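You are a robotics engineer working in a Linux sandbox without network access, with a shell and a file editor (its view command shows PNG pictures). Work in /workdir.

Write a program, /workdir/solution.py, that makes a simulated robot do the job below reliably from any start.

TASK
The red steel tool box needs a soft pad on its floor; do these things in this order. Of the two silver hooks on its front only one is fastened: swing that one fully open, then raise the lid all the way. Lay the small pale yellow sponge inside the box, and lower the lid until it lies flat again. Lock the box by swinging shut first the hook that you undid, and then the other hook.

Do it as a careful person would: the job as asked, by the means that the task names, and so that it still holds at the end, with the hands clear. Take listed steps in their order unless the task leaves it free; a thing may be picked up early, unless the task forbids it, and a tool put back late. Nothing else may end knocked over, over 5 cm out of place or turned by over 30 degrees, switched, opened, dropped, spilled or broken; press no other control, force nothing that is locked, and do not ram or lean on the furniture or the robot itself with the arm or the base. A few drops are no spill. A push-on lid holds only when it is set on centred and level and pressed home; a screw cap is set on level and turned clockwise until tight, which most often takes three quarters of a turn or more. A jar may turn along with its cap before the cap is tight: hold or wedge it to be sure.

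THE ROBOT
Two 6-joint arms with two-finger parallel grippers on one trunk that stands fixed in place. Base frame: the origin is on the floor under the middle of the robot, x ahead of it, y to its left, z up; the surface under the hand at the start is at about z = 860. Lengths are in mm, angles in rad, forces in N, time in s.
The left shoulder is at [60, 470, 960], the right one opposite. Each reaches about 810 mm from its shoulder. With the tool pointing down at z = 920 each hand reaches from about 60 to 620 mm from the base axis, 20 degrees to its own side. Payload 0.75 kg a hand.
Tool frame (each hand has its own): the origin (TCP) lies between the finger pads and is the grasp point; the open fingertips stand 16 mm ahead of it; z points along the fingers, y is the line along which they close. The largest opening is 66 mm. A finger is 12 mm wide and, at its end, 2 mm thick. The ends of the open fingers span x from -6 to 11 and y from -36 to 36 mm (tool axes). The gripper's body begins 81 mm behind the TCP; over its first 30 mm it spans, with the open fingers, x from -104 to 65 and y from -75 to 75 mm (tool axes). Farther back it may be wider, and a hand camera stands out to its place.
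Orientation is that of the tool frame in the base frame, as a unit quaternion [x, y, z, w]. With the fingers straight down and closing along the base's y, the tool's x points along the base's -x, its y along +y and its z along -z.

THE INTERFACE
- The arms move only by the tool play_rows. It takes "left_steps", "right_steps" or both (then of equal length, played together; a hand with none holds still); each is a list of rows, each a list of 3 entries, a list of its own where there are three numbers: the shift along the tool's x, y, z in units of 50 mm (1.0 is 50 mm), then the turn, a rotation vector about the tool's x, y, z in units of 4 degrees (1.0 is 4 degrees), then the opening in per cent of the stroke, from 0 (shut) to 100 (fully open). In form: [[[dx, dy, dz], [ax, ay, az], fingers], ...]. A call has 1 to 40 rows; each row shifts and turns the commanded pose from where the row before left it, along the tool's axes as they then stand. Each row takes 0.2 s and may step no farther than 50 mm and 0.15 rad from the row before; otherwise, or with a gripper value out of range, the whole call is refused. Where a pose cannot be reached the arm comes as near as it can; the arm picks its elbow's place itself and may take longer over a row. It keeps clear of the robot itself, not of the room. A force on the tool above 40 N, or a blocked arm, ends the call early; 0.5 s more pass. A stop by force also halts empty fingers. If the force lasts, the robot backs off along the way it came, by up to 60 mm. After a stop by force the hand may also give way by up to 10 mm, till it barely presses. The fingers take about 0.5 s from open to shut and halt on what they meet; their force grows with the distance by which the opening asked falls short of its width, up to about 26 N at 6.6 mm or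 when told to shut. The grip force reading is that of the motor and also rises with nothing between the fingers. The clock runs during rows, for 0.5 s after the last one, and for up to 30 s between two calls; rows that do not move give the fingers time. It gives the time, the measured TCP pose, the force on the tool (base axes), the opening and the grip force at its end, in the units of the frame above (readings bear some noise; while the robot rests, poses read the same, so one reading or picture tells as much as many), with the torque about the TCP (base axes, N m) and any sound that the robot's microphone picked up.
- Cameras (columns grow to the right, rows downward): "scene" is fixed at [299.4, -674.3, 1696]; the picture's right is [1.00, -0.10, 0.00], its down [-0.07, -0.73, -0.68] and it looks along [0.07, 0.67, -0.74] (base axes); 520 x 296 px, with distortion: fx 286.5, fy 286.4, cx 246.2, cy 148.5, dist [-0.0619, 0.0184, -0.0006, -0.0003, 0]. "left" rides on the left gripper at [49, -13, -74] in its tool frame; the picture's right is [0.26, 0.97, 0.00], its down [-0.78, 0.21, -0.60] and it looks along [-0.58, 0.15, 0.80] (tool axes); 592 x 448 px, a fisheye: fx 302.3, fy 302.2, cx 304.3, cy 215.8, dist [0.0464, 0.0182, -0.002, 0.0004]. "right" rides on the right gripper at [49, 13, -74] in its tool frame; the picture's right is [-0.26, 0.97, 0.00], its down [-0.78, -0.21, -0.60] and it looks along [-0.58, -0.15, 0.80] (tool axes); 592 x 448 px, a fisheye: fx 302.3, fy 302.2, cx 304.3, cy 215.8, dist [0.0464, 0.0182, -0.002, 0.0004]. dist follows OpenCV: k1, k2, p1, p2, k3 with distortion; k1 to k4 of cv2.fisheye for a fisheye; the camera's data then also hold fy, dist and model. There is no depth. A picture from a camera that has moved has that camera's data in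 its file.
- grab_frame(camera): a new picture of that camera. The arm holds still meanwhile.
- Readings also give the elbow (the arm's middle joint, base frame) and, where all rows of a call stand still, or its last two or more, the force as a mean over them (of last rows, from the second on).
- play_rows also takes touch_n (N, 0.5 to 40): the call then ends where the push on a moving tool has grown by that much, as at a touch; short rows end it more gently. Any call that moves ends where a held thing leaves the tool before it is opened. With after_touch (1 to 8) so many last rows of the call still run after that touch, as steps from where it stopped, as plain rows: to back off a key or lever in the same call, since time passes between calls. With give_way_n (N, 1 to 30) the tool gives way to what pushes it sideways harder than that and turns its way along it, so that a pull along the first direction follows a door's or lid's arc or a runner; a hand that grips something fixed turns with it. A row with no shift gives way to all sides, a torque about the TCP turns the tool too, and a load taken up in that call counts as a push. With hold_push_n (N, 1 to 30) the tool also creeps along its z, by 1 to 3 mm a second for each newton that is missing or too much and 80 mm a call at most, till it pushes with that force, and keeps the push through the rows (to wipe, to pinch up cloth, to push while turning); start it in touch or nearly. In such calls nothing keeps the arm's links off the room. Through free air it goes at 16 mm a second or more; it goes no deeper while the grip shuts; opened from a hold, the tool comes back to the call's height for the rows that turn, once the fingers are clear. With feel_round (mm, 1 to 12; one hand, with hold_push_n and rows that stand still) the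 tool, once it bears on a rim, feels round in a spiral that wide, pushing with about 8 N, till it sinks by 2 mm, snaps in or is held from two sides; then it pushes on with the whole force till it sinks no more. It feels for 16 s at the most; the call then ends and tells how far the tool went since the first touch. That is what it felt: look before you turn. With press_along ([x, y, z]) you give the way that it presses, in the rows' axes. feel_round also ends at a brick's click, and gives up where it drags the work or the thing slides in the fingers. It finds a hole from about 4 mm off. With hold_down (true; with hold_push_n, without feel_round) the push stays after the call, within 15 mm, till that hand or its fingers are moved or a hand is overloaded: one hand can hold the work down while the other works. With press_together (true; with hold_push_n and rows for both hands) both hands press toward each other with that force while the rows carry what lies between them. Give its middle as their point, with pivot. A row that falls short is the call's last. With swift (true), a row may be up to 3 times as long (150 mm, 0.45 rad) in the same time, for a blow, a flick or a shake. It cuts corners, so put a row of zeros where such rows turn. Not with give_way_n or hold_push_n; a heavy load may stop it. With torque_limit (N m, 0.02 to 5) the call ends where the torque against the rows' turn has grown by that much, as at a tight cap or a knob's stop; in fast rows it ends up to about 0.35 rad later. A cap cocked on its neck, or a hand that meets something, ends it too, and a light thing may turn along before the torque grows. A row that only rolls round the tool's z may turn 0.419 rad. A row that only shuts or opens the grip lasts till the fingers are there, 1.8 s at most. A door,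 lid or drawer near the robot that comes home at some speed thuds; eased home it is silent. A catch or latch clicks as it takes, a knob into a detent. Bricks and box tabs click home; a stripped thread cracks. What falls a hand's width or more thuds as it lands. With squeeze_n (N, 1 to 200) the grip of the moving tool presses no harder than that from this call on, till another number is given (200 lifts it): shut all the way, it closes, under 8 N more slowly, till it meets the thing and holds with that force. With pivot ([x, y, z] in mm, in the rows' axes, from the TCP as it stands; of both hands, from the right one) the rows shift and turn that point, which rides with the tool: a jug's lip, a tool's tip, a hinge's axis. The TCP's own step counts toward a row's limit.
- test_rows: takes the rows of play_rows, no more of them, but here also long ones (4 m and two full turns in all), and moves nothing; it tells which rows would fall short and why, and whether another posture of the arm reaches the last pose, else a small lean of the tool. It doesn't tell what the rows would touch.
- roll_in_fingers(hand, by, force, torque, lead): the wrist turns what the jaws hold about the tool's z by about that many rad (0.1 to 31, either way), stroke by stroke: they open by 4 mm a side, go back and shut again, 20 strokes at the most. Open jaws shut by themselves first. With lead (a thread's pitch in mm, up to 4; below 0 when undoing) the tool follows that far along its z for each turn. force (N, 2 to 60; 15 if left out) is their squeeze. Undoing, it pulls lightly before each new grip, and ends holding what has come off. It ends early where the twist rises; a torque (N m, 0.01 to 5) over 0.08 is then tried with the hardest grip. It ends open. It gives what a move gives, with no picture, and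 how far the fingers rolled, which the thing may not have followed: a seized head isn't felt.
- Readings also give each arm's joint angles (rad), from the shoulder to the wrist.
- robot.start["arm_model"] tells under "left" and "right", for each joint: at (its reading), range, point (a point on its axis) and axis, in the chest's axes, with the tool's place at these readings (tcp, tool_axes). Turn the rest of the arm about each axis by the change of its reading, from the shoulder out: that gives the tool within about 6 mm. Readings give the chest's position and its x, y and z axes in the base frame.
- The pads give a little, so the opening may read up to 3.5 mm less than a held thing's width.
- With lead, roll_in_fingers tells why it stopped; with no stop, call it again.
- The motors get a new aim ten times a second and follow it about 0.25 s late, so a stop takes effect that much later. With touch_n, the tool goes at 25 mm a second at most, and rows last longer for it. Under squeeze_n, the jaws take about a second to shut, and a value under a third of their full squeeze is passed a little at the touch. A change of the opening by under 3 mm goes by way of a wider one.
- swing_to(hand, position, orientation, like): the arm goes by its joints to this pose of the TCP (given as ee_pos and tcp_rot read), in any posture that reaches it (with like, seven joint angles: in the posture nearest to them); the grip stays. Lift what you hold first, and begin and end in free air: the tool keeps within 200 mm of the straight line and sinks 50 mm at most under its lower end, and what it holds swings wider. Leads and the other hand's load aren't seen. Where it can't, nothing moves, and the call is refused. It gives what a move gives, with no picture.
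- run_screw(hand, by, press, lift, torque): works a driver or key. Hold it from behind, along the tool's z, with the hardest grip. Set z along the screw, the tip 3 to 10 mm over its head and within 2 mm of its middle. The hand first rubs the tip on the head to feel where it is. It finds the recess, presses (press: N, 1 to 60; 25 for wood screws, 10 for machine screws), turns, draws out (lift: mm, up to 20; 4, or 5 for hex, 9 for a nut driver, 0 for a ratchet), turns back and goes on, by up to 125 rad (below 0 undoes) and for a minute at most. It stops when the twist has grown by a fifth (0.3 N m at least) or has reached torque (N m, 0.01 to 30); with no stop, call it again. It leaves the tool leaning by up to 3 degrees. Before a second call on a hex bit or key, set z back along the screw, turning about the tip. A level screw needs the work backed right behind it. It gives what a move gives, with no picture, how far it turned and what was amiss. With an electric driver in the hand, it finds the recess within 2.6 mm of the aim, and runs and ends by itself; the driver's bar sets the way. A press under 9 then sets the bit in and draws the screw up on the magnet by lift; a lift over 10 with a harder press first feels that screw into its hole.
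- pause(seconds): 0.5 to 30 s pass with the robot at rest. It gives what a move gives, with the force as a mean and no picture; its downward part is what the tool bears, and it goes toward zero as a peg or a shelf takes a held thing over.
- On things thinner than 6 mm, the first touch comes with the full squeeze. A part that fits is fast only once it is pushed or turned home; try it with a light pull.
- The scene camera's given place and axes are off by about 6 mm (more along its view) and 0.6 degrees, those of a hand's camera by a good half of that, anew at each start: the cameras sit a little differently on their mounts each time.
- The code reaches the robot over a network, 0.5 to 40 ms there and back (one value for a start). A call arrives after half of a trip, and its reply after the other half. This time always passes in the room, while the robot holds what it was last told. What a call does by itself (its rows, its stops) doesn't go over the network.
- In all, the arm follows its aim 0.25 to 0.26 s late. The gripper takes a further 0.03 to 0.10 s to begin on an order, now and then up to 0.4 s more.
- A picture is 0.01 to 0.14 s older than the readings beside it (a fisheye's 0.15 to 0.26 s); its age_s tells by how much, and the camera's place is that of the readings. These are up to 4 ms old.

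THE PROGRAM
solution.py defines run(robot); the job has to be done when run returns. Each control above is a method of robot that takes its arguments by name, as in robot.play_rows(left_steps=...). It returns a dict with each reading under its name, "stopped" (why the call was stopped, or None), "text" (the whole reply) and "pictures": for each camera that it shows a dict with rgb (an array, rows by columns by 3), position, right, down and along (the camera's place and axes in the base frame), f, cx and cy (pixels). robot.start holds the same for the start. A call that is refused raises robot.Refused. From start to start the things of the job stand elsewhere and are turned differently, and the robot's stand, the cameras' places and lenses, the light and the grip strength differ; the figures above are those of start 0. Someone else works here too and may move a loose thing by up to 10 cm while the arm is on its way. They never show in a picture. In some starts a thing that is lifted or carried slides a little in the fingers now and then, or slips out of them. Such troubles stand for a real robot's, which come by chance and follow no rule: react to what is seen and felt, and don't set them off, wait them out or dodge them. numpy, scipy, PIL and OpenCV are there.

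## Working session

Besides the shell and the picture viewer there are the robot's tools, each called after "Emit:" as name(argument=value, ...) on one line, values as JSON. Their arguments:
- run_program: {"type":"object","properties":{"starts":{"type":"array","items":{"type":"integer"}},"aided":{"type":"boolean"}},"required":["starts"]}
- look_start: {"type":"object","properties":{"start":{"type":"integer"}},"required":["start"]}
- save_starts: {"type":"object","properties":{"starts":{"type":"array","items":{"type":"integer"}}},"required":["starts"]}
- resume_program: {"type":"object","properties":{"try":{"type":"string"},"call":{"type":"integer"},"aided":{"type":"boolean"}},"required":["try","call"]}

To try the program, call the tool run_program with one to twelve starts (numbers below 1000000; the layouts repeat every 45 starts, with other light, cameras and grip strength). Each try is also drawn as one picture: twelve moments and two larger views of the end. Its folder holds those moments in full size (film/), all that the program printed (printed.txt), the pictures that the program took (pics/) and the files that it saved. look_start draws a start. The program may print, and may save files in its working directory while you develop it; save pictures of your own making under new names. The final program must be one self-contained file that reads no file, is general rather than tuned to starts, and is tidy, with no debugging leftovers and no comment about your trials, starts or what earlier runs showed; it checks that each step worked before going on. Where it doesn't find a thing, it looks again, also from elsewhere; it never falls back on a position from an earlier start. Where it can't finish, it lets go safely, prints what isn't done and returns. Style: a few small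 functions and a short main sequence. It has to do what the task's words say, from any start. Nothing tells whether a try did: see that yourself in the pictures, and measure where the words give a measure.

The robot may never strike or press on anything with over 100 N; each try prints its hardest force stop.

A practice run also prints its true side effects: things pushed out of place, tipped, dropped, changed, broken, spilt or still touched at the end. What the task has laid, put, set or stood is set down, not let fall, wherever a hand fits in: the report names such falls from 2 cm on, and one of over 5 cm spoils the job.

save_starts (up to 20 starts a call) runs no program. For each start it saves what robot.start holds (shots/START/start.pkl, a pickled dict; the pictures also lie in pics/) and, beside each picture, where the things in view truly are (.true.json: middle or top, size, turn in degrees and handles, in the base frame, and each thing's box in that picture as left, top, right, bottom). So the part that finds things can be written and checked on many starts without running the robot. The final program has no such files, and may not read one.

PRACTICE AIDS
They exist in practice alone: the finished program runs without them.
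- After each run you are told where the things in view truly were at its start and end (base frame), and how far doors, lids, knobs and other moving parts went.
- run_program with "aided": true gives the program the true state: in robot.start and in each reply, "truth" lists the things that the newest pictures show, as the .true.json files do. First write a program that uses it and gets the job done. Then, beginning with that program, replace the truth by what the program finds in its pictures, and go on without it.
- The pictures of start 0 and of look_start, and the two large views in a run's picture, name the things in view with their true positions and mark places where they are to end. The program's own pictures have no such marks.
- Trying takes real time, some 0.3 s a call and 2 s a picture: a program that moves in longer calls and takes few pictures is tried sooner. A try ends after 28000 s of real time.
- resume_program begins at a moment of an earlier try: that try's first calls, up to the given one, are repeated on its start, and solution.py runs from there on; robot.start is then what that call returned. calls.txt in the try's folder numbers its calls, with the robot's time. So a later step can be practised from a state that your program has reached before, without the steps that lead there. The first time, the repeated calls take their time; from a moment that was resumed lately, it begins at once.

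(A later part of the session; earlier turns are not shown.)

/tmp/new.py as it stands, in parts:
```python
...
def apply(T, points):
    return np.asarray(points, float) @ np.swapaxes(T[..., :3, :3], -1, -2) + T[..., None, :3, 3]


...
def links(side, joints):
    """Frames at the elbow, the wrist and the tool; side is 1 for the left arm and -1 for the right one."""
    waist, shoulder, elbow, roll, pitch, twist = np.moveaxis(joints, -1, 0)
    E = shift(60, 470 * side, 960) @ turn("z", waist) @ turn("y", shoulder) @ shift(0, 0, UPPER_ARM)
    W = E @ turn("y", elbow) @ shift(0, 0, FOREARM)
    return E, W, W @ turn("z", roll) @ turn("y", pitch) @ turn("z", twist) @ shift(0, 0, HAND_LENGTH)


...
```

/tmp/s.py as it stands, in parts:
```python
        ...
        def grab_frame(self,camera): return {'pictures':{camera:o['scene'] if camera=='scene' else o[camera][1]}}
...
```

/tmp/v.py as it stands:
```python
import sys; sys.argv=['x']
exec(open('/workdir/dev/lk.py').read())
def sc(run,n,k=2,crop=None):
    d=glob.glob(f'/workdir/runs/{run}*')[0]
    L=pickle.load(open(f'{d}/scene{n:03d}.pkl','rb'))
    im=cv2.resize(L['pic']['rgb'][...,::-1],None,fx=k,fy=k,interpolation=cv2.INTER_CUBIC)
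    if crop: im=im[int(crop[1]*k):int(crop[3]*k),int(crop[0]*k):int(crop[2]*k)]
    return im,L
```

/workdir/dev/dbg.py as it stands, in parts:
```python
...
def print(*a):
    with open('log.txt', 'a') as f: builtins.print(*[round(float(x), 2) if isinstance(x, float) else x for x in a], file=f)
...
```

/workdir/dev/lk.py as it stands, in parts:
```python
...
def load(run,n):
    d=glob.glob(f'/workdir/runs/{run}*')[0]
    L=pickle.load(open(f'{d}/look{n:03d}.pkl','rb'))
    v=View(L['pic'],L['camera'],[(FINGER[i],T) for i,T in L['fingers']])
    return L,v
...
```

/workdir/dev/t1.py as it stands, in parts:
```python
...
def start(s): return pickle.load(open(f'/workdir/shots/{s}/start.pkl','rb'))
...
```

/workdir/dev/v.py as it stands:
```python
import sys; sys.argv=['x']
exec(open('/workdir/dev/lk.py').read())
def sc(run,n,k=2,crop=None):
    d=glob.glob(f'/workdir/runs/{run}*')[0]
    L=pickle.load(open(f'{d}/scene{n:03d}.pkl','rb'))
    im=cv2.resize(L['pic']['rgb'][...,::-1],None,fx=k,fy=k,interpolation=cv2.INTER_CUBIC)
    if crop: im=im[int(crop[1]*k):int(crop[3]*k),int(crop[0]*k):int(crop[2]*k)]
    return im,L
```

View /tmp/a.png

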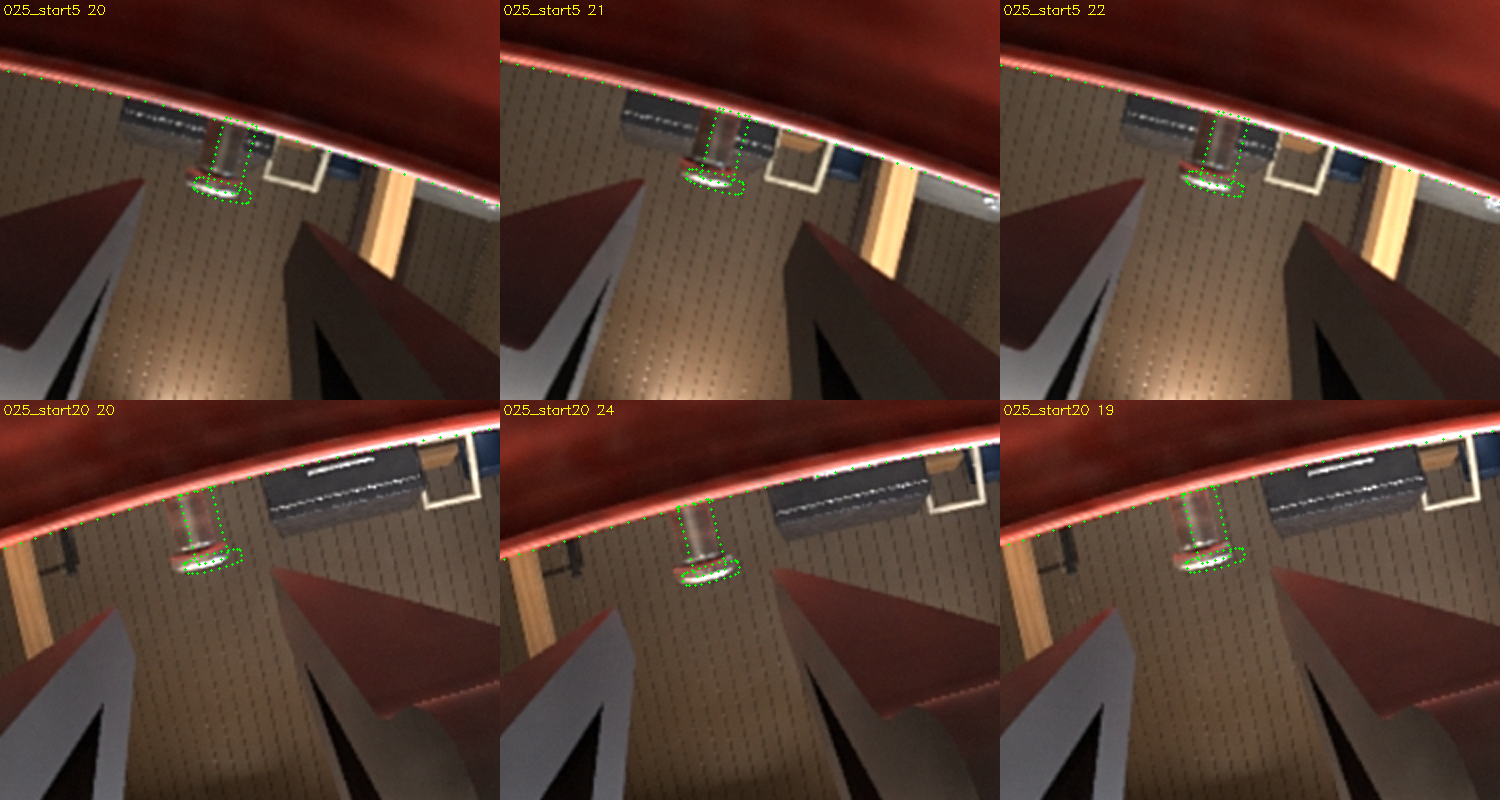

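View /tmp/b.png

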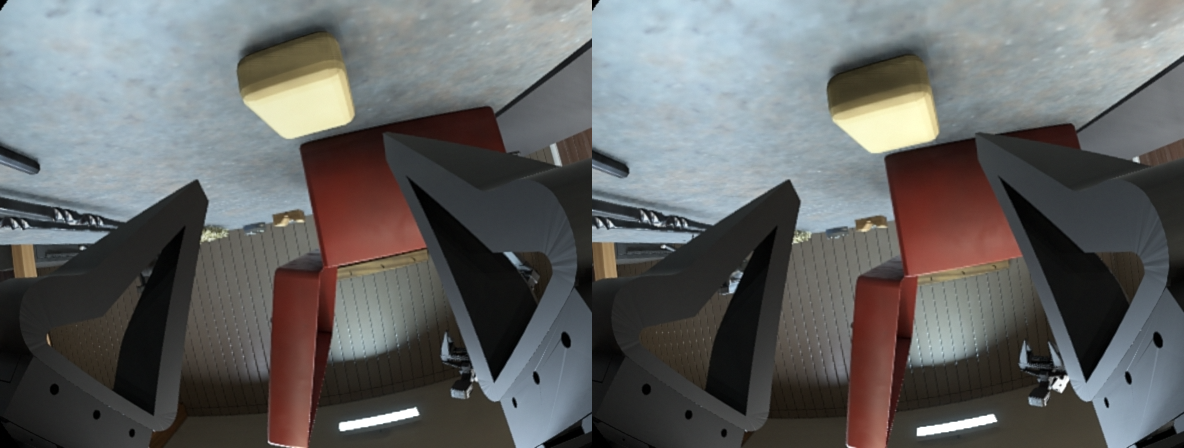

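```bash
cd /workdir; awk '$2>405 && $2<441' runs/025_start5/calls.txt; echo; awk '$2>385 && $2<401' runs/025_start20/calls.txt; for f in runs/02[0-5]_start*/log.txt; do awk -v f=$f '/^== /{s=$2} /^pinch 11/{printf "%s %s %s | ", substr(f,6,12), s, $0; getline; print $0}' $f; done | grep lower | cut -c1-120
cat > solution.py <<'EOF'
def run(robot):
    for h in ('left','right'):
        print(h, robot.start.get(h+'_gripper_width'), robot.start.get(h+'_ft_force'), robot.start.get(h+'_finger_force'))
        robot.grab_frame(camera=h)
EOF
```

```text
126 407.2 s play_rows
127 409.3 s play_rows
128 409.3 s grab_frame
129 409.4 s grab_frame
130 411.3 s play_rows
131 413.8 s play_rows
132 413.8 s grab_frame
133 415.8 s play_rows
134 415.8 s grab_frame
135 417.8 s play_rows
136 417.8 s grab_frame
137 421.0 s play_rows
138 422.3 s play_rows
139 430.9 s play_rows
140 438.7 s play_rows
141 439.4 s swing_to
142 440.5 s play_rows

116 386.1 s play_rows
117 388.9 s play_rows
118 388.9 s grab_frame
119 390.9 s play_rows
120 390.9 s grab_frame
121 392.9 s play_rows
122 392.9 s grab_frame
123 396.0 s play_rows
124 397.3 s play_rows
125 398.7 s play_rows
126 399.4 s swing_to
020_start50/ lower pinch 11.4 [-0.4  1.1 -1.4] | carried 11.4 [-0.8 -2.1 -1.3]
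020_start51/ lower pinch 11.5 [-0.9 -0.3 -1.6] | carried 11.5 [-1.6 -0.6 -2.8]
020_start53/ lower pinch 11.8 [-0.2  0.5 -2. ] | carried 11.8 [-0.7 -2.2 -1. ]
020_start57/ lower pinch 11.8 [ 0.1  1.6 -0.3] | carried 11.8 [ 0.9 -0.4 -2.7]
020_start59/ lower pinch 11.9 [ 0.2  0.2 -2.1] | carried 11.9 [-1.1 -0.8 -4. ]
020_start92/ lower pinch 11.5 [ 0.7  0.7 -3.1] | carried 11.5 [ 0.6 -1.7 -0.6]
020_start93/ lower pinch 11.7 [-0.1 -0.6 -3.4] | carried 11.7 [-1.4  1.5 -4.6]
021_start57/ lower pinch 11.6 [ 0.6 -1.2 -2.6] | carried 11.6 [-1.1 -0.6 -2.3]
021_start63/ lower pinch 11.4 [-0.   0.9 -3.2] | carried 11.4 [-1.3 -2.3 -1.9]
021_start64/ lower pinch 11.9 [ 0.3 -1.5 -0. ] | carried 11.9 [-0.4  0.7 -4.1]
021_start65/ lower pinch 11.6 [ 0.6 -1.8  0.6] | carried 11.6 [-0.6 -0.6 -1.1]
021_start66/ lower pinch 11.8 [-0.2 -1.1  0.4] | carried 11.7 [-2.3 -0.5 -0.3]
021_start93/ lower pinch 11.9 [-1.2  0.8 -2.1] | carried 11.9 [ 0.6  1.3 -3.5]
022_start13/ lower pinch 11.4 [-1.1  1.2  0.2] | carried 11.4 [ 1.  -0.6  5.5]
022_start2/l lower pinch 11.9 [-1.4 -0.3 -1.1] | carried 11.9 [-2.   0.3  2.8]
022_start4/l lower pinch 11.7 [-1.1 -1.   1.1] | carried 11.7 [-1.4  1.8  6. ]
022_start5/l lower pinch 11.7 [ 0.2  2.4 -0.3] | carried 11.7 [ 0.5 -0.6  3.7]
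024_start119 lower pinch 11.7 [-1.8 -1.  -1.5] | carried 11.7 [-1.3 -0.6  4. ]
025_start20/ lower pinch 11.7 [ 2.  -1.7  0.5] |    STOP 398.7 stopped in row 4 (right hand): the held thing left the to
025_start20/ lower pinch 11.6 [-0.1  0.8 -1.1] | carried 11.6 [ 1.3 -0.2  3. ]
025_start37/ lower pinch 11.5 [-1.2  0.3 -5.1] | carried 11.5 [ 0.6 -0.1  2. ]
025_start39/ lower pinch 11.6 [-0.6 -1.9 -0.9] |    F 389.9 [-8.9, 12.1, 24.2]
025_start5/l lower pinch 11.7 [ 2.5 -2.  -1.5] |    sound 438.7 ['heard: thud']
```

Emit:
resume_program(try="025_start20", call=124)

```text
start 20: the program ran to its end; ended at 397 s after 2 calls; force stops 0; side effects: toolbox was pushed out of place; toolbox lid is still touched; picture: runs/026_start20/film.png
truly, at the start (base frame, mm): left tool box latch middle [383.0, 30.0, 974.0], turned to 0.0 degrees (shut 0.0, open 60.0); tool box lid middle [479.0, -95.0, 1017.0], turned to -0.0 degrees (shut 0.0, open 105.0); waxing sponge middle [350.0, -370.0, 874.0]; tool box middle [481.0, -95.0, 922.0], turned -96.0 degrees; right tool box latch middle [357.0, -232.0, 955.0], turned to 60.0 degrees (shut 0.0, open 60.0); steel bench block middle [530.0, 470.0, 870.0], turned -97.0 degrees; wooden vee block middle [515.0, 330.0, 876.0], turned -86.0 degrees; drill chuck middle [527.0, -531.0, 1058.0], turned to 0.0 degrees (shut 0.0, open 360.0)
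truly, at the end (base frame, mm): left tool box latch middle [208.0, 66.0, 955.0], turned to 60.0 degrees (shut 0.0, open 60.0); tool box lid middle [472.0, -48.0, 1070.0], turned to 105.0 degrees (shut 0.0, open 105.0); waxing sponge middle [301.0, -63.0, 878.0]; tool box middle [310.0, -35.0, 922.0], turned -95.0 degrees; right tool box latch middle [189.0, -173.0, 955.0], turned to 60.0 degrees (shut 0.0, open 60.0); drill chuck middle [527.0, -531.0, 1058.0], turned to 0.0 degrees (shut 0.0, open 360.0); forged broom handle middle [692.0, -361.0, 874.0], turned -96.0 degrees
truly, parts that move: left tool box latch turns from 0 (shut) to 60 (open) degrees: 0 at the start, 0 to 60 on the way, 60 at the end; tool box lid turns from 0 (shut) to 105 (open) degrees: -0 at the start, -0 to 105 on the way, 105 at the end; right tool box latch turns from 0 (shut) to 60 (open) degrees: 60 at the start, 60 to 60 on the way, 60 at the end; drill chuck turns from 0 (shut) to 360 (open) degrees: 0 at the start, 0 to 0 on the way, 0 at the end; drill battery release latch turns from 0 (shut) to 14 (open) degrees: -0 at the start, -0 to -0 on the way, -0 at the end
left 65.7 [0.3, 0.0, 0.2] 0.1
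right 11.8 [-6.2, -6.6, -0.3] 21.1
```

Emit:
resume_program(try="025_start5", call=138)

```text
start 5: the program ran to its end; ended at 422 s after 2 calls; force stops 0; side effects: toolbox was pushed out of place; toolbox lid is still touched; picture: runs/027_start5/film.png
truly, at the start (base frame, mm): left tool box latch middle [373.0, 222.0, 974.0], turned to 0.0 degrees (shut 0.0, open 60.0); tool box lid middle [477.0, 104.0, 1017.0], turned to -0.0 degrees (shut 0.0, open 105.0); waxing sponge middle [350.0, -170.0, 874.0]; tool box middle [479.0, 104.0, 922.0], turned -92.0 degrees; right tool box latch middle [365.0, -40.0, 955.0], turned to 60.0 degrees (shut 0.0, open 60.0); drill direction switch middle [509.0, -429.0, 1024.0], slid to 5.0 (shut -5.0, open 5.0); cordless drill middle [514.0, -429.0, 998.0], turned 82.0 degrees; drill trigger middle [517.0, -407.0, 1015.0], slid to -0.0 (shut 0.0, open 8.0); drill chuck middle [528.0, -331.0, 1058.0], turned to 0.0 degrees (shut 0.0, open 360.0); drill battery middle [514.0, -424.0, 884.0], turned 82.0 degrees; drill battery release latch middle [522.0, -368.0, 886.0], turned to -0.0 degrees (shut 0.0, open 14.0); ball-peen hammer middle [532.0, -698.0, 873.0], turned 86.0 degrees
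truly, at the end (base frame, mm): left tool box latch middle [184.0, 374.0, 955.0], turned to 60.0 degrees (shut 0.0, open 60.0); tool box lid middle [453.0, 274.0, 1070.0], turned to 105.0 degrees (shut 0.0, open 105.0); waxing sponge middle [284.0, 272.0, 878.0]; tool box middle [291.0, 279.0, 922.0], turned -92.0 degrees; right tool box latch middle [177.0, 134.0, 955.0], turned to 60.0 degrees (shut 0.0, open 60.0); drill direction switch middle [509.0, -429.0, 1024.0], slid to 5.0 (shut -5.0, open 5.0); cordless drill middle [514.0, -429.0, 998.0], turned 82.0 degrees; broom head middle [731.0, 267.0, 877.0], turned -107.0 degrees
truly, parts that move: left tool box latch turns from 0 (shut) to 60 (open) degrees: 0 at the start, 0 to 60 on the way, 60 at the end; tool box lid turns from 0 (shut) to 105 (open) degrees: -0 at the start, -0 to 105 on the way, 105 at the end; right tool box latch turns from 0 (shut) to 60 (open) degrees: 60 at the start, 60 to 60 on the way, 60 at the end; drill direction switch slides from -5 (shut) to 5 (open) mm: 5 at the start, 5 to 5 on the way, 5 at the end; drill trigger slides from 0 (shut) to 8 (open) mm: -0 at the start, -0 to -0 on the way, -0 at the end; drill chuck turns from 0 (shut) to 360 (open) degrees: 0 at the start, 0 to 0 on the way, 0 at the end; drill battery release latch turns from 0 (shut) to 14 (open) degrees: -0 at the start, -0 to -0 on the way, -0 at the end
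left 11.6 [-4.2, 2.5, 1.6] 33.3
right 66.1 [-0.4, 0.5, -0.6] 0.0
```

Emit:
resume_program(try="025_start5", call=139)

```text
start 5: the program ran to its end; ended at 431 s after 2 calls; force stops 0; side effects: toolbox was pushed out of place; toolbox lid is still touched; picture: runs/028_start5/film.png
truly, at the start (base frame, mm): left tool box latch middle [373.0, 222.0, 974.0], turned to 0.0 degrees (shut 0.0, open 60.0); tool box lid middle [477.0, 104.0, 1017.0], turned to -0.0 degrees (shut 0.0, open 105.0); waxing sponge middle [350.0, -170.0, 874.0]; tool box middle [479.0, 104.0, 922.0], turned -92.0 degrees; right tool box latch middle [365.0, -40.0, 955.0], turned to 60.0 degrees (shut 0.0, open 60.0); drill direction switch middle [509.0, -429.0, 1024.0], slid to 5.0 (shut -5.0, open 5.0); cordless drill middle [514.0, -429.0, 998.0], turned 82.0 degrees; drill trigger middle [517.0, -407.0, 1015.0], slid to -0.0 (shut 0.0, open 8.0); drill chuck middle [528.0, -331.0, 1058.0], turned to 0.0 degrees (shut 0.0, open 360.0); drill battery middle [514.0, -424.0, 884.0], turned 82.0 degrees; drill battery release latch middle [522.0, -368.0, 886.0], turned to -0.0 degrees (shut 0.0, open 14.0); ball-peen hammer middle [532.0, -698.0, 873.0], turned 86.0 degrees
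truly, at the end (base frame, mm): tool box lid middle [328.0, 278.0, 1070.0], turned to 35.2 degrees (shut 0.0, open 105.0); waxing sponge middle [283.0, 272.0, 878.0]; tool box middle [290.0, 279.0, 922.0], turned -92.0 degrees; right tool box latch middle [176.0, 135.0, 955.0], turned to 60.0 degrees (shut 0.0, open 60.0); drill direction switch middle [509.0, -429.0, 1024.0], slid to 5.0 (shut -5.0, open 5.0); cordless drill middle [514.0, -429.0, 998.0], turned 82.0 degrees
truly, parts that move: left tool box latch turns from 0 (shut) to 60 (open) degrees: 0 at the start, 0 to 60 on the way, 60 at the end; tool box lid turns from 0 (shut) to 105 (open) degrees: -0 at the start, -0 to 105 on the way, 35.2 at the end; right tool box latch turns from 0 (shut) to 60 (open) degrees: 60 at the start, 60 to 60 on the way, 60 at the end; drill direction switch slides from -5 (shut) to 5 (open) mm: 5 at the start, 5 to 5 on the way, 5 at the end; drill trigger slides from 0 (shut) to 8 (open) mm: -0 at the start, -0 to -0 on the way, -0 at the end; drill chuck turns from 0 (shut) to 360 (open) degrees: 0 at the start, 0 to 0 on the way, 0 at the end; drill battery release latch turns from 0 (shut) to 14 (open) degrees: -0 at the start, -0 to -0 on the way, -0 at the end
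left 11.4 [-1.6, -1.1, 5.7] 33.0
right 66.1 [0.3, 1.0, 0.5] 0.1
```

```bash
cd /workdir && cp bak/final_023.py solution.py; ls runs/02[678]*/pics; python3 - <<'EOF'
import cv2,glob,numpy as np
ims=[]
for r,h in (('026','right'),('027','left'),('028','left')):
    p=sorted(glob.glob(f'/workdir/runs/{r}*/pics/*_{h}.png'))[-1]
    im=cv2.imread(p)[130:290,220:390]; im=np.clip(255*(im/255.)**0.6,0,255).astype(np.uint8)
    ims.append(cv2.resize(im,None,fx=3,fy=3,interpolation=cv2.INTER_CUBIC))
cv2.imwrite('/tmp/a.png',np.hstack(ims))
EOF
```

```text
runs/026_start20/pics:
150_left.json
150_left.png
151_right.json
151_right.png

runs/027_start5/pics:
165_left.json
165_left.png
166_right.json
166_right.png

runs/028_start5/pics:
167_left.json
167_left.png
168_right.json
168_right.png
```

View /tmp/a.png

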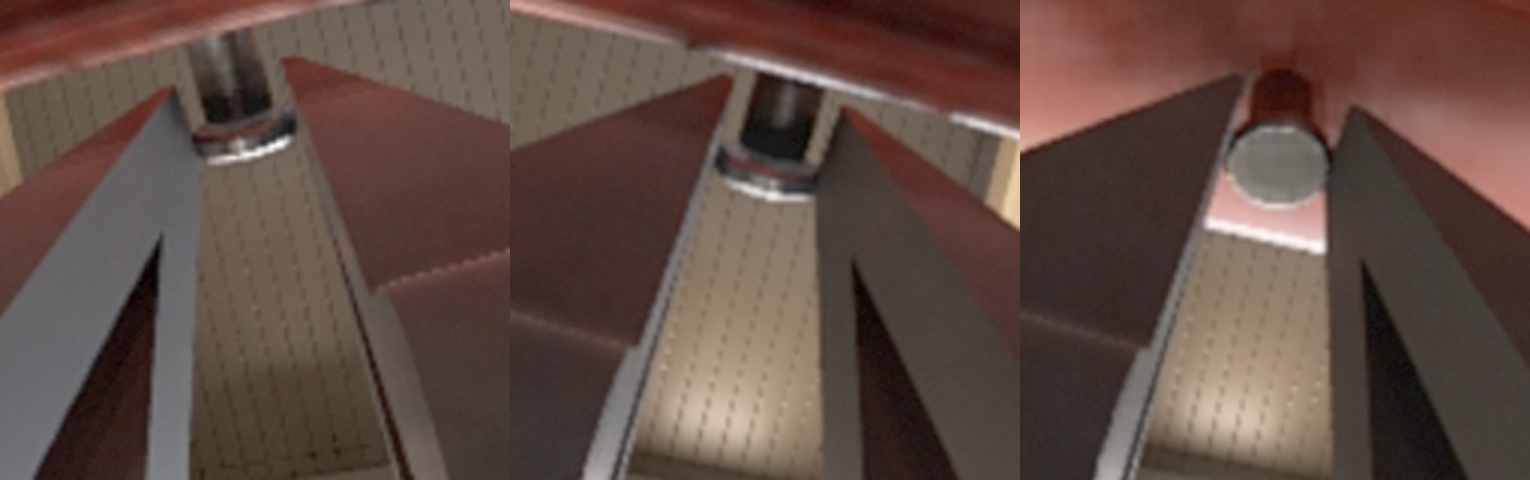

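```bash
cd /workdir && cat > solution.py <<'EOF'
def run(robot):
    robot.grab_frame(camera='right')
    for i in range(7):
        r=robot.play_rows(right_steps=[[[0.164*0.04,0,-0.99*0.04],[0,0,0],0]]*2+[[[0,0,0],[0,0,0],0]])
        print(i,r['right_gripper_width'],r['right_ee_pos'],r['right_ft_force'],r['right_finger_force'],r['stopped'])
        robot.grab_frame(camera='right')
EOF
```

```text
(no output)
```

Emit:
resume_program(try="025_start20", call=124)

```text
start 20: the program ran to its end; ended at 406 s after 15 calls; force stops 0; side effects: toolbox was pushed out of place; picture: runs/029_start20/film.png
truly, at the start (base frame, mm): left tool box latch middle [383.0, 30.0, 974.0], turned to 0.0 degrees (shut 0.0, open 60.0); tool box lid middle [479.0, -95.0, 1017.0], turned to -0.0 degrees (shut 0.0, open 105.0); waxing sponge middle [350.0, -370.0, 874.0]; tool box middle [481.0, -95.0, 922.0], turned -96.0 degrees; right tool box latch middle [357.0, -232.0, 955.0], turned to 60.0 degrees (shut 0.0, open 60.0); steel bench block middle [530.0, 470.0, 870.0], turned -97.0 degrees; wooden vee block middle [515.0, 330.0, 876.0], turned -86.0 degrees; drill chuck middle [527.0, -531.0, 1058.0], turned to 0.0 degrees (shut 0.0, open 360.0)
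truly, at the end (base frame, mm): left tool box latch middle [208.0, 66.0, 955.0], turned to 60.0 degrees (shut 0.0, open 60.0); tool box lid middle [472.0, -47.0, 1070.0], turned to 105.0 degrees (shut 0.0, open 105.0); waxing sponge middle [302.0, -63.0, 878.0]; tool box middle [310.0, -35.0, 922.0], turned -94.0 degrees; right tool box latch middle [190.0, -174.0, 955.0], turned to 60.0 degrees (shut 0.0, open 60.0); drill chuck middle [527.0, -531.0, 1058.0], turned to 0.0 degrees (shut 0.0, open 360.0); forged broom handle middle [692.0, -361.0, 874.0], turned -96.0 degrees
truly, parts that move: left tool box latch turns from 0 (shut) to 60 (open) degrees: 0 at the start, 0 to 60 on the way, 60 at the end; tool box lid turns from 0 (shut) to 105 (open) degrees: -0 at the start, -0 to 105 on the way, 105 at the end; right tool box latch turns from 0 (shut) to 60 (open) degrees: 60 at the start, 60 to 60 on the way, 60 at the end; drill chuck turns from 0 (shut) to 360 (open) degrees: 0 at the start, 0 to 0 on the way, 0 at the end
0 11.8 [460.0, -165.6, 1194.1] [1.0, -1.4, 1.8] 21.1 None
1 0.1 [455.5, -161.9, 1193.3] [-1.0, 2.7, 0.6] 16.8 stopped in row 3 (right hand): the held thing left the tool; the commanded pose is now the measured one
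2 0.1 [453.7, -160.3, 1192.6] [7.1, 9.4, 6.6] 15.7 None
3 0.1 [452.0, -160.5, 1191.7] [5.6, 6.3, 2.9] 16.9 None
4 0.1 [449.3, -159.2, 1191.7] [10.1, 12.4, 6.3] 16.5 None
5 0.1 [445.8, -158.5, 1192.6] [11.5, 14.4, 7.4] 16.8 None
6 0.1 [441.9, -157.9, 1193.2] [9.7, 12.6, 6.4] 16.3 None
```

```bash
cd /workdir && cp bak/final_023.py solution.py; python3 - <<'EOF'
import cv2,glob,numpy as np
ims=[]
for p in sorted(glob.glob('/workdir/runs/029*/pics/*_right.png'))[-8:]:
    im=cv2.imread(p)[130:230,240:360]; im=np.clip(255*(im/255.)**0.6,0,255).astype(np.uint8)
    ims.append(cv2.resize(im,None,fx=3,fy=3,interpolation=cv2.INTER_CUBIC))
cv2.imwrite('/tmp/a.png',np.vstack([np.hstack(ims[:4]),np.hstack(ims[4:])]))
EOF
```

```text
(no output)
```

View /tmp/a.png

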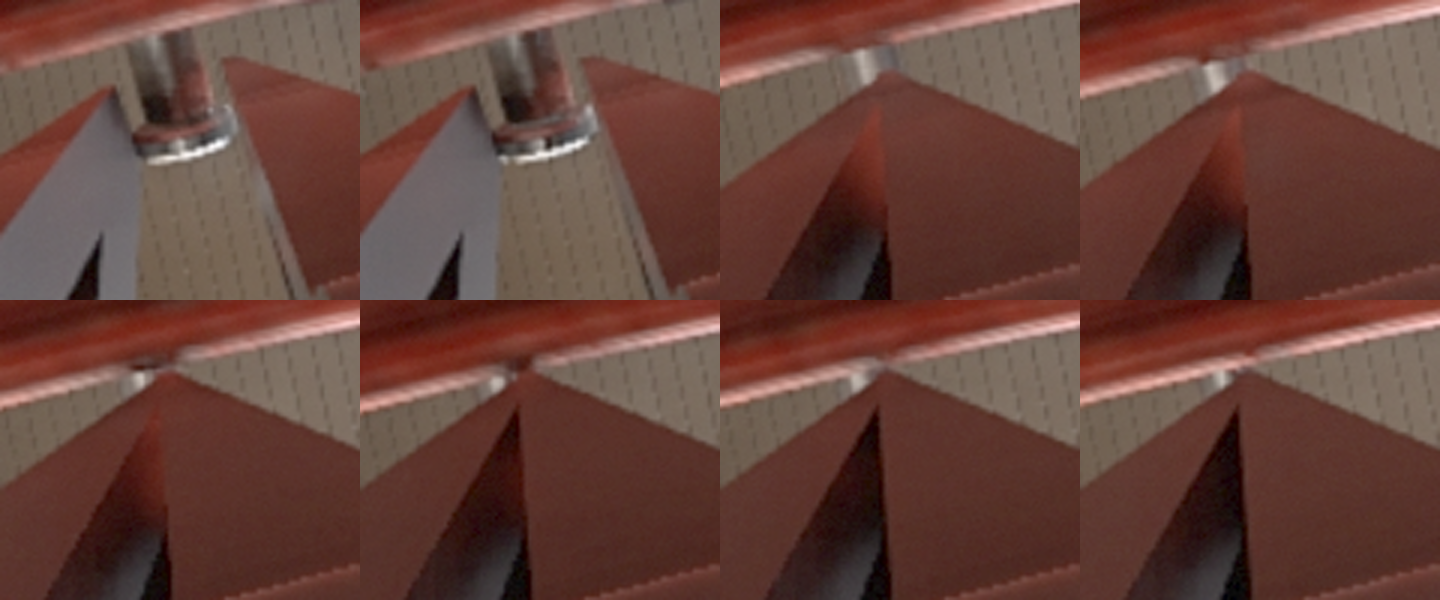

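```bash
cd /workdir; cat > dev/regrip.py <<'EOF'
import sys; sys.argv0=list(sys.argv)
exec(open('/workdir/dev/v.py').read())
import re
for d in sorted(sum([glob.glob(f'/workdir/runs/{r}_*') for r in sys.argv0[1:]],[])):
    log=open(d+'/log.txt').read()
    if 'pinch 11' not in log: continue
    F=pickle.load(open(d+'/follows.pkl','rb')); P=[]
    for f in F:
        a,b=[links(f['side'],f[k])[2] for k in ('start','got')]
        pa,pb=[apply(T,[(2,0,10.5)])[0] for T in (a,b)]
        if f['rows']>0 and abs(abs(pb[2]-pa[2])-183)<22 and 250<norm((pb-pa)[:2])<330 and abs(min(pa[2],pb[2])-1001)<18 and abs(a[2,2]-b[2,2])<.35: P.append((f['side'],pb[2]>pa[2],a,b,pa,pb))
    ups=[p for p in P if p[1]]; downs=[p for p in P if not p[1]]
    if ups and downs and ups[-1][0]==downs[-1][0]:
        u,w=ups[-1],downs[-1]
        sys.stdout.write(f"{d[14:]:14s} regrip-held, tool axes: open {(w[2][:3,:3].T@(w[4]-u[5])).round(1)}  shut {(w[3][:3,:3].T@(w[5]-u[4])).round(1)}\n")
    if '025_start20' in d or '025_start5' in d:
        u=ups[0]
        for f in F:
            b=links(f['side'],f['got'])[2]; pb=apply(b,[(2,0,10.5)])[0]
            if f['side']==u[0] and norm(pb-u[5])<14: sys.stdout.write(f"   {d[14:]} t={f['clock']} {(b[:3,:3].T@(pb-u[5])).round(1)}\n")
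EOF
python3 dev/regrip.py 020 021 022 024 025
```

```text
022_start13    regrip-held, tool axes: open [ 0.1 -0.7 -1.7]  shut [-1.5  0.4 -3.1]
022_start2     regrip-held, tool axes: open [ 1.2 -0.2 -3.3]  shut [ 1.   0.4 -4.3]
022_start4     regrip-held, tool axes: open [ 1.4 -0.1 -1.8]  shut [ 0.8  3.1 -2.5]
022_start5     regrip-held, tool axes: open [-0.8 -0.5 -0.7]  shut [-1.5  3.4 -1.3]
022_start8     regrip-held, tool axes: open [ 2.1  0.5 -0.4]  shut [ 0.4  2.  -0.2]
024_start119   regrip-held, tool axes: open [ 2.1 -0.2 -2.1]  shut [-0.4 -1.1 -1.2]
025_start20    regrip-held, tool axes: open [1.5 1.  1.2]  shut [ 0.   0.2 -0.4]
   025_start20 t=323.0 [0. 0. 0.]
   025_start20 t=396.0 [ 2.3  0.3 -4.9]
   025_start20 t=426.4 [2.2 0.5 0.3]
025_start29    regrip-held, tool axes: open [ 14.8 161.5  -1.5]  shut [ 11.4 166.8   1.4]
025_start37    regrip-held, tool axes: open [ 2.1 -0.6  7.6]  shut [1.9 1.8 2.9]
025_start39    regrip-held, tool axes: open [ 1.3 -0.2 -2.5]  shut [-1.   0.7  0.5]
   025_start5 t=346.4 [0. 0. 0.]
   025_start5 t=421.0 [ 2.8  0.9 -5.1]
```

```bash
cd /workdir && cat > dev/regrip.py <<'EOF'
import sys; sys.argv0=list(sys.argv)
exec(open('/workdir/dev/v.py').read())
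import re
for d in sorted(sum([glob.glob(f'/workdir/runs/{r}_*') for r in sys.argv0[1:]],[])):
    log=open(d+'/log.txt').read()
    if 'pinch 11' not in log or '025_start29' in d: continue
    F=pickle.load(open(d+'/follows.pkl','rb')); pt=lambda f,k: apply(links(f['side'],f[k])[2],[(2,0,10.5)])[0]
    ups=[f for f in F if abs(pt(f,'start')[2]-1001)<18 and abs(pt(f,'got')[2]-1184)<18 and 270<norm((pt(f,'got')-pt(f,'start'))[:2])<315]
    if not ups: sys.stdout.write(d+' none\n'); continue
    u=ups[0]; R=links(u['side'],u['got'])[2][:3,:3]
    g=[R.T@(pt(f,'got')-pt(u,'got')) for f in F if f['clock']>u['clock'] and f['side']==u['side'] and norm(pt(f,'got')-pt(u,'got'))<14]
    rows=[(l.split()[0],np.array(re.findall(r'-?\d+\.?\d*',l)[1:],float)) for l in log.split('\n') if l.startswith(('pinch 11','carried 11'))]
    # box yaw about -90: base x ~ box y
    car=[r[1] for r in rows if r[0]=='carried'][0]; pin=[r[1] for r in rows if r[0]=='pinch']
    sys.stdout.write(f"{d[14:]:13s} s{u['side']:2d} pinch0 {pin[0]} carried {car} pinch1 {pin[-1]} regrip {[x.round(1).tolist() for x in g]}\n")
EOF
python3 dev/regrip.py 020 021 022 024 025 | sed 's/  */ /g'
```

```text
/workdir/runs/020_start50 none
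/workdir/runs/020_start51 none
/workdir/runs/020_start53 none
/workdir/runs/020_start57 none
/workdir/runs/020_start59 none
/workdir/runs/020_start92 none
/workdir/runs/020_start93 none
/workdir/runs/021_start57 none
/workdir/runs/021_start63 none
/workdir/runs/021_start64 none
/workdir/runs/021_start65 none
/workdir/runs/021_start66 none
/workdir/runs/021_start93 none
022_start13 s 1 pinch0 [0.5 0.8 0.3] carried [-1.4 3.2 -1. ] pinch1 [-1.1 1.2 0.2] regrip [[-0.1, -1.3, -2.9]]
022_start2 s 1 pinch0 [ 0.2 1. -0.7] carried [-0. 3.2 0. ] pinch1 [-1.4 -0.3 -1.1] regrip [[1.3, -0.5, -3.8]]
022_start4 s 1 pinch0 [0.3 0.5 2.5] carried [-1. 3.7 1.3] pinch1 [-1.1 -1. 1.1] regrip [[1.5, 0.2, -2.4]]
022_start5 s 1 pinch0 [0.5 1.5 0.2] carried [1.3 3. 2.7] pinch1 [ 0.2 2.4 -0.3] regrip [[-0.5, -1.2, -0.9]]
022_start8 s 1 pinch0 [0.5 0.7 0.4] carried [-0.2 3.3 0.5] pinch1 [0.5 0.7 0.4] regrip [[2.1, 0.9, -0.6]]
024_start119 s 1 pinch0 [ 1.1 -0.2 0.8] carried [-1.7 0.7 2. ] pinch1 [-1.8 -1. -1.5] regrip [[2.1, -1.0, -2.5]]
025_start20 s-1 pinch0 [ 0. -1.2 1.2] carried [-1. -3.3 0.6] pinch1 [-0.1 0.8 -1.1] regrip [[2.3, 0.2, -4.9], [2.2, 0.5, 0.3]]
025_start37 s 1 pinch0 [0. 1.1 0.8] carried [-0.3 2.5 3.1] pinch1 [-1.2 0.3 -5.1] regrip [[2.3, -1.6, 7.1]]
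025_start39 s 1 pinch0 [ 0.6 -0.7 -0. ] carried [-2.5 3.6 -2.8] pinch1 [-0.6 -1.9 -0.9] regrip [[1.0, -0.3, -2.9]]
025_start5 s 1 pinch0 [ 1.7 0.9 -1.6] carried [-0.2 3.4 -2.7] pinch1 [ 2.5 -2. -1.5] regrip [[2.8, 1.0, -5.0]]
```

```bash
cd /workdir && python3 - <<'EOF'
s=open('dev/regrip.py').read()
s=s.replace("""    ups=[f for f in F if abs(pt(f,'start')[2]-1001)<18 and abs(pt(f,'got')[2]-1184)<18 and 270<norm((pt(f,'got')-pt(f,'start'))[:2])<315]
""","""    ups=[f for f,n in zip(F,F[1:]) if abs(pt(f,'got')[2]-1184)<22 and f['side']==n['side'] and abs(norm(pt(n,'got')-pt(f,'got'))-55)<9 and pt(n,'got')[2]>pt(f,'got')[2]+15]
""")
open('dev/regrip.py','w').write(s)
EOF
python3 dev/regrip.py 020 021 | sed 's/  */ /g'
```

```text
020_start50 s 1 pinch0 [ 0.2 -0.6 0.2] carried [1.4 4. 1.1] pinch1 [-0.4 1.1 -1.4] regrip [[-0.1, -2.5, -0.7]]
020_start51 s 1 pinch0 [0.9 0.2 0.8] carried [-0.9 0.3 2.4] pinch1 [-0.9 -0.3 -1.6] regrip [[2.4, -2.5, -3.0]]
020_start53 s 1 pinch0 [0.3 0.1 0.4] carried [ 1.2 1.8 -0.9] pinch1 [-0.2 0.5 -2. ] regrip [[0.3, 0.1, -1.3]]
020_start57 s-1 pinch0 [-1.1 0.7 -0.3] carried [ 2.3 -2.2 -0.2] pinch1 [ 0.1 1.6 -0.3] regrip [[0.3, 2.7, -2.6]]
020_start59 s 1 pinch0 [0.6 0.6 1.2] carried [1.4 3.1 1.9] pinch1 [ 0.2 0.2 -2.1] regrip [[3.1, -1.0, -1.4]]
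020_start92 s 1 pinch0 [0.7 1.3 1.2] carried [1.4 1.6 4. ] pinch1 [ 0.7 0.7 -3.1] regrip [[3.4, -2.7, 0.8]]
020_start93 s 1 pinch0 [ 0.8 -0.4 0.1] carried [0.6 0.5 1.3] pinch1 [-0.1 -0.6 -3.4] regrip [[2.7, -0.4, 1.0]]
021_start57 s-1 pinch0 [-0.9 -0.7 -0.1] carried [ 0.2 -2.9 0.7] pinch1 [ 0.6 -1.2 -2.6] regrip [[3.2, 2.3, -3.4]]
021_start63 s 1 pinch0 [ 0.9 0.4 -0.2] carried [ 1.1 3.3 -1.8] pinch1 [-0. 0.9 -3.2] regrip [[3.9, 0.7, -1.4]]
021_start64 s 1 pinch0 [ 1.4 0.8 -0.9] carried [-0.2 -0.8 2.2] pinch1 [ 0.3 -1.5 -0. ] regrip [[-1.1, 0.7, -2.3]]
021_start65 s-1 pinch0 [ 0. -1.3 0.3] carried [-1.4 -3.5 0.9] pinch1 [ 0.6 -1.8 0.6] regrip [[0.7, -0.1, -4.9]]
021_start66 s 1 pinch0 [ 0.8 -2.4 1.3] carried [-2. 1. 0.7] pinch1 [-0.2 -1.1 0.4] regrip [[0.3, -1.5, -1.6]]
021_start93 s 1 pinch0 [-0.6 0.2 1.8] carried [0.1 0.4 3.2] pinch1 [-1.2 0.8 -2.1] regrip [[2.6, 1.6, 1.6]]
```

```bash
cd /workdir && ls && wc -l src/*.py
```

```text
bak
dev
mk.sh
pics
runs
sheet.py
shots
solution.py
src
start0
tab.py
tab2.py
  133 src/1_geometry.py
   71 src/2_models.py
  272 src/3_vision.py
  165 src/4_arm.py
  151 src/5_plans.py
  377 src/6_job.py
 1169 total
```

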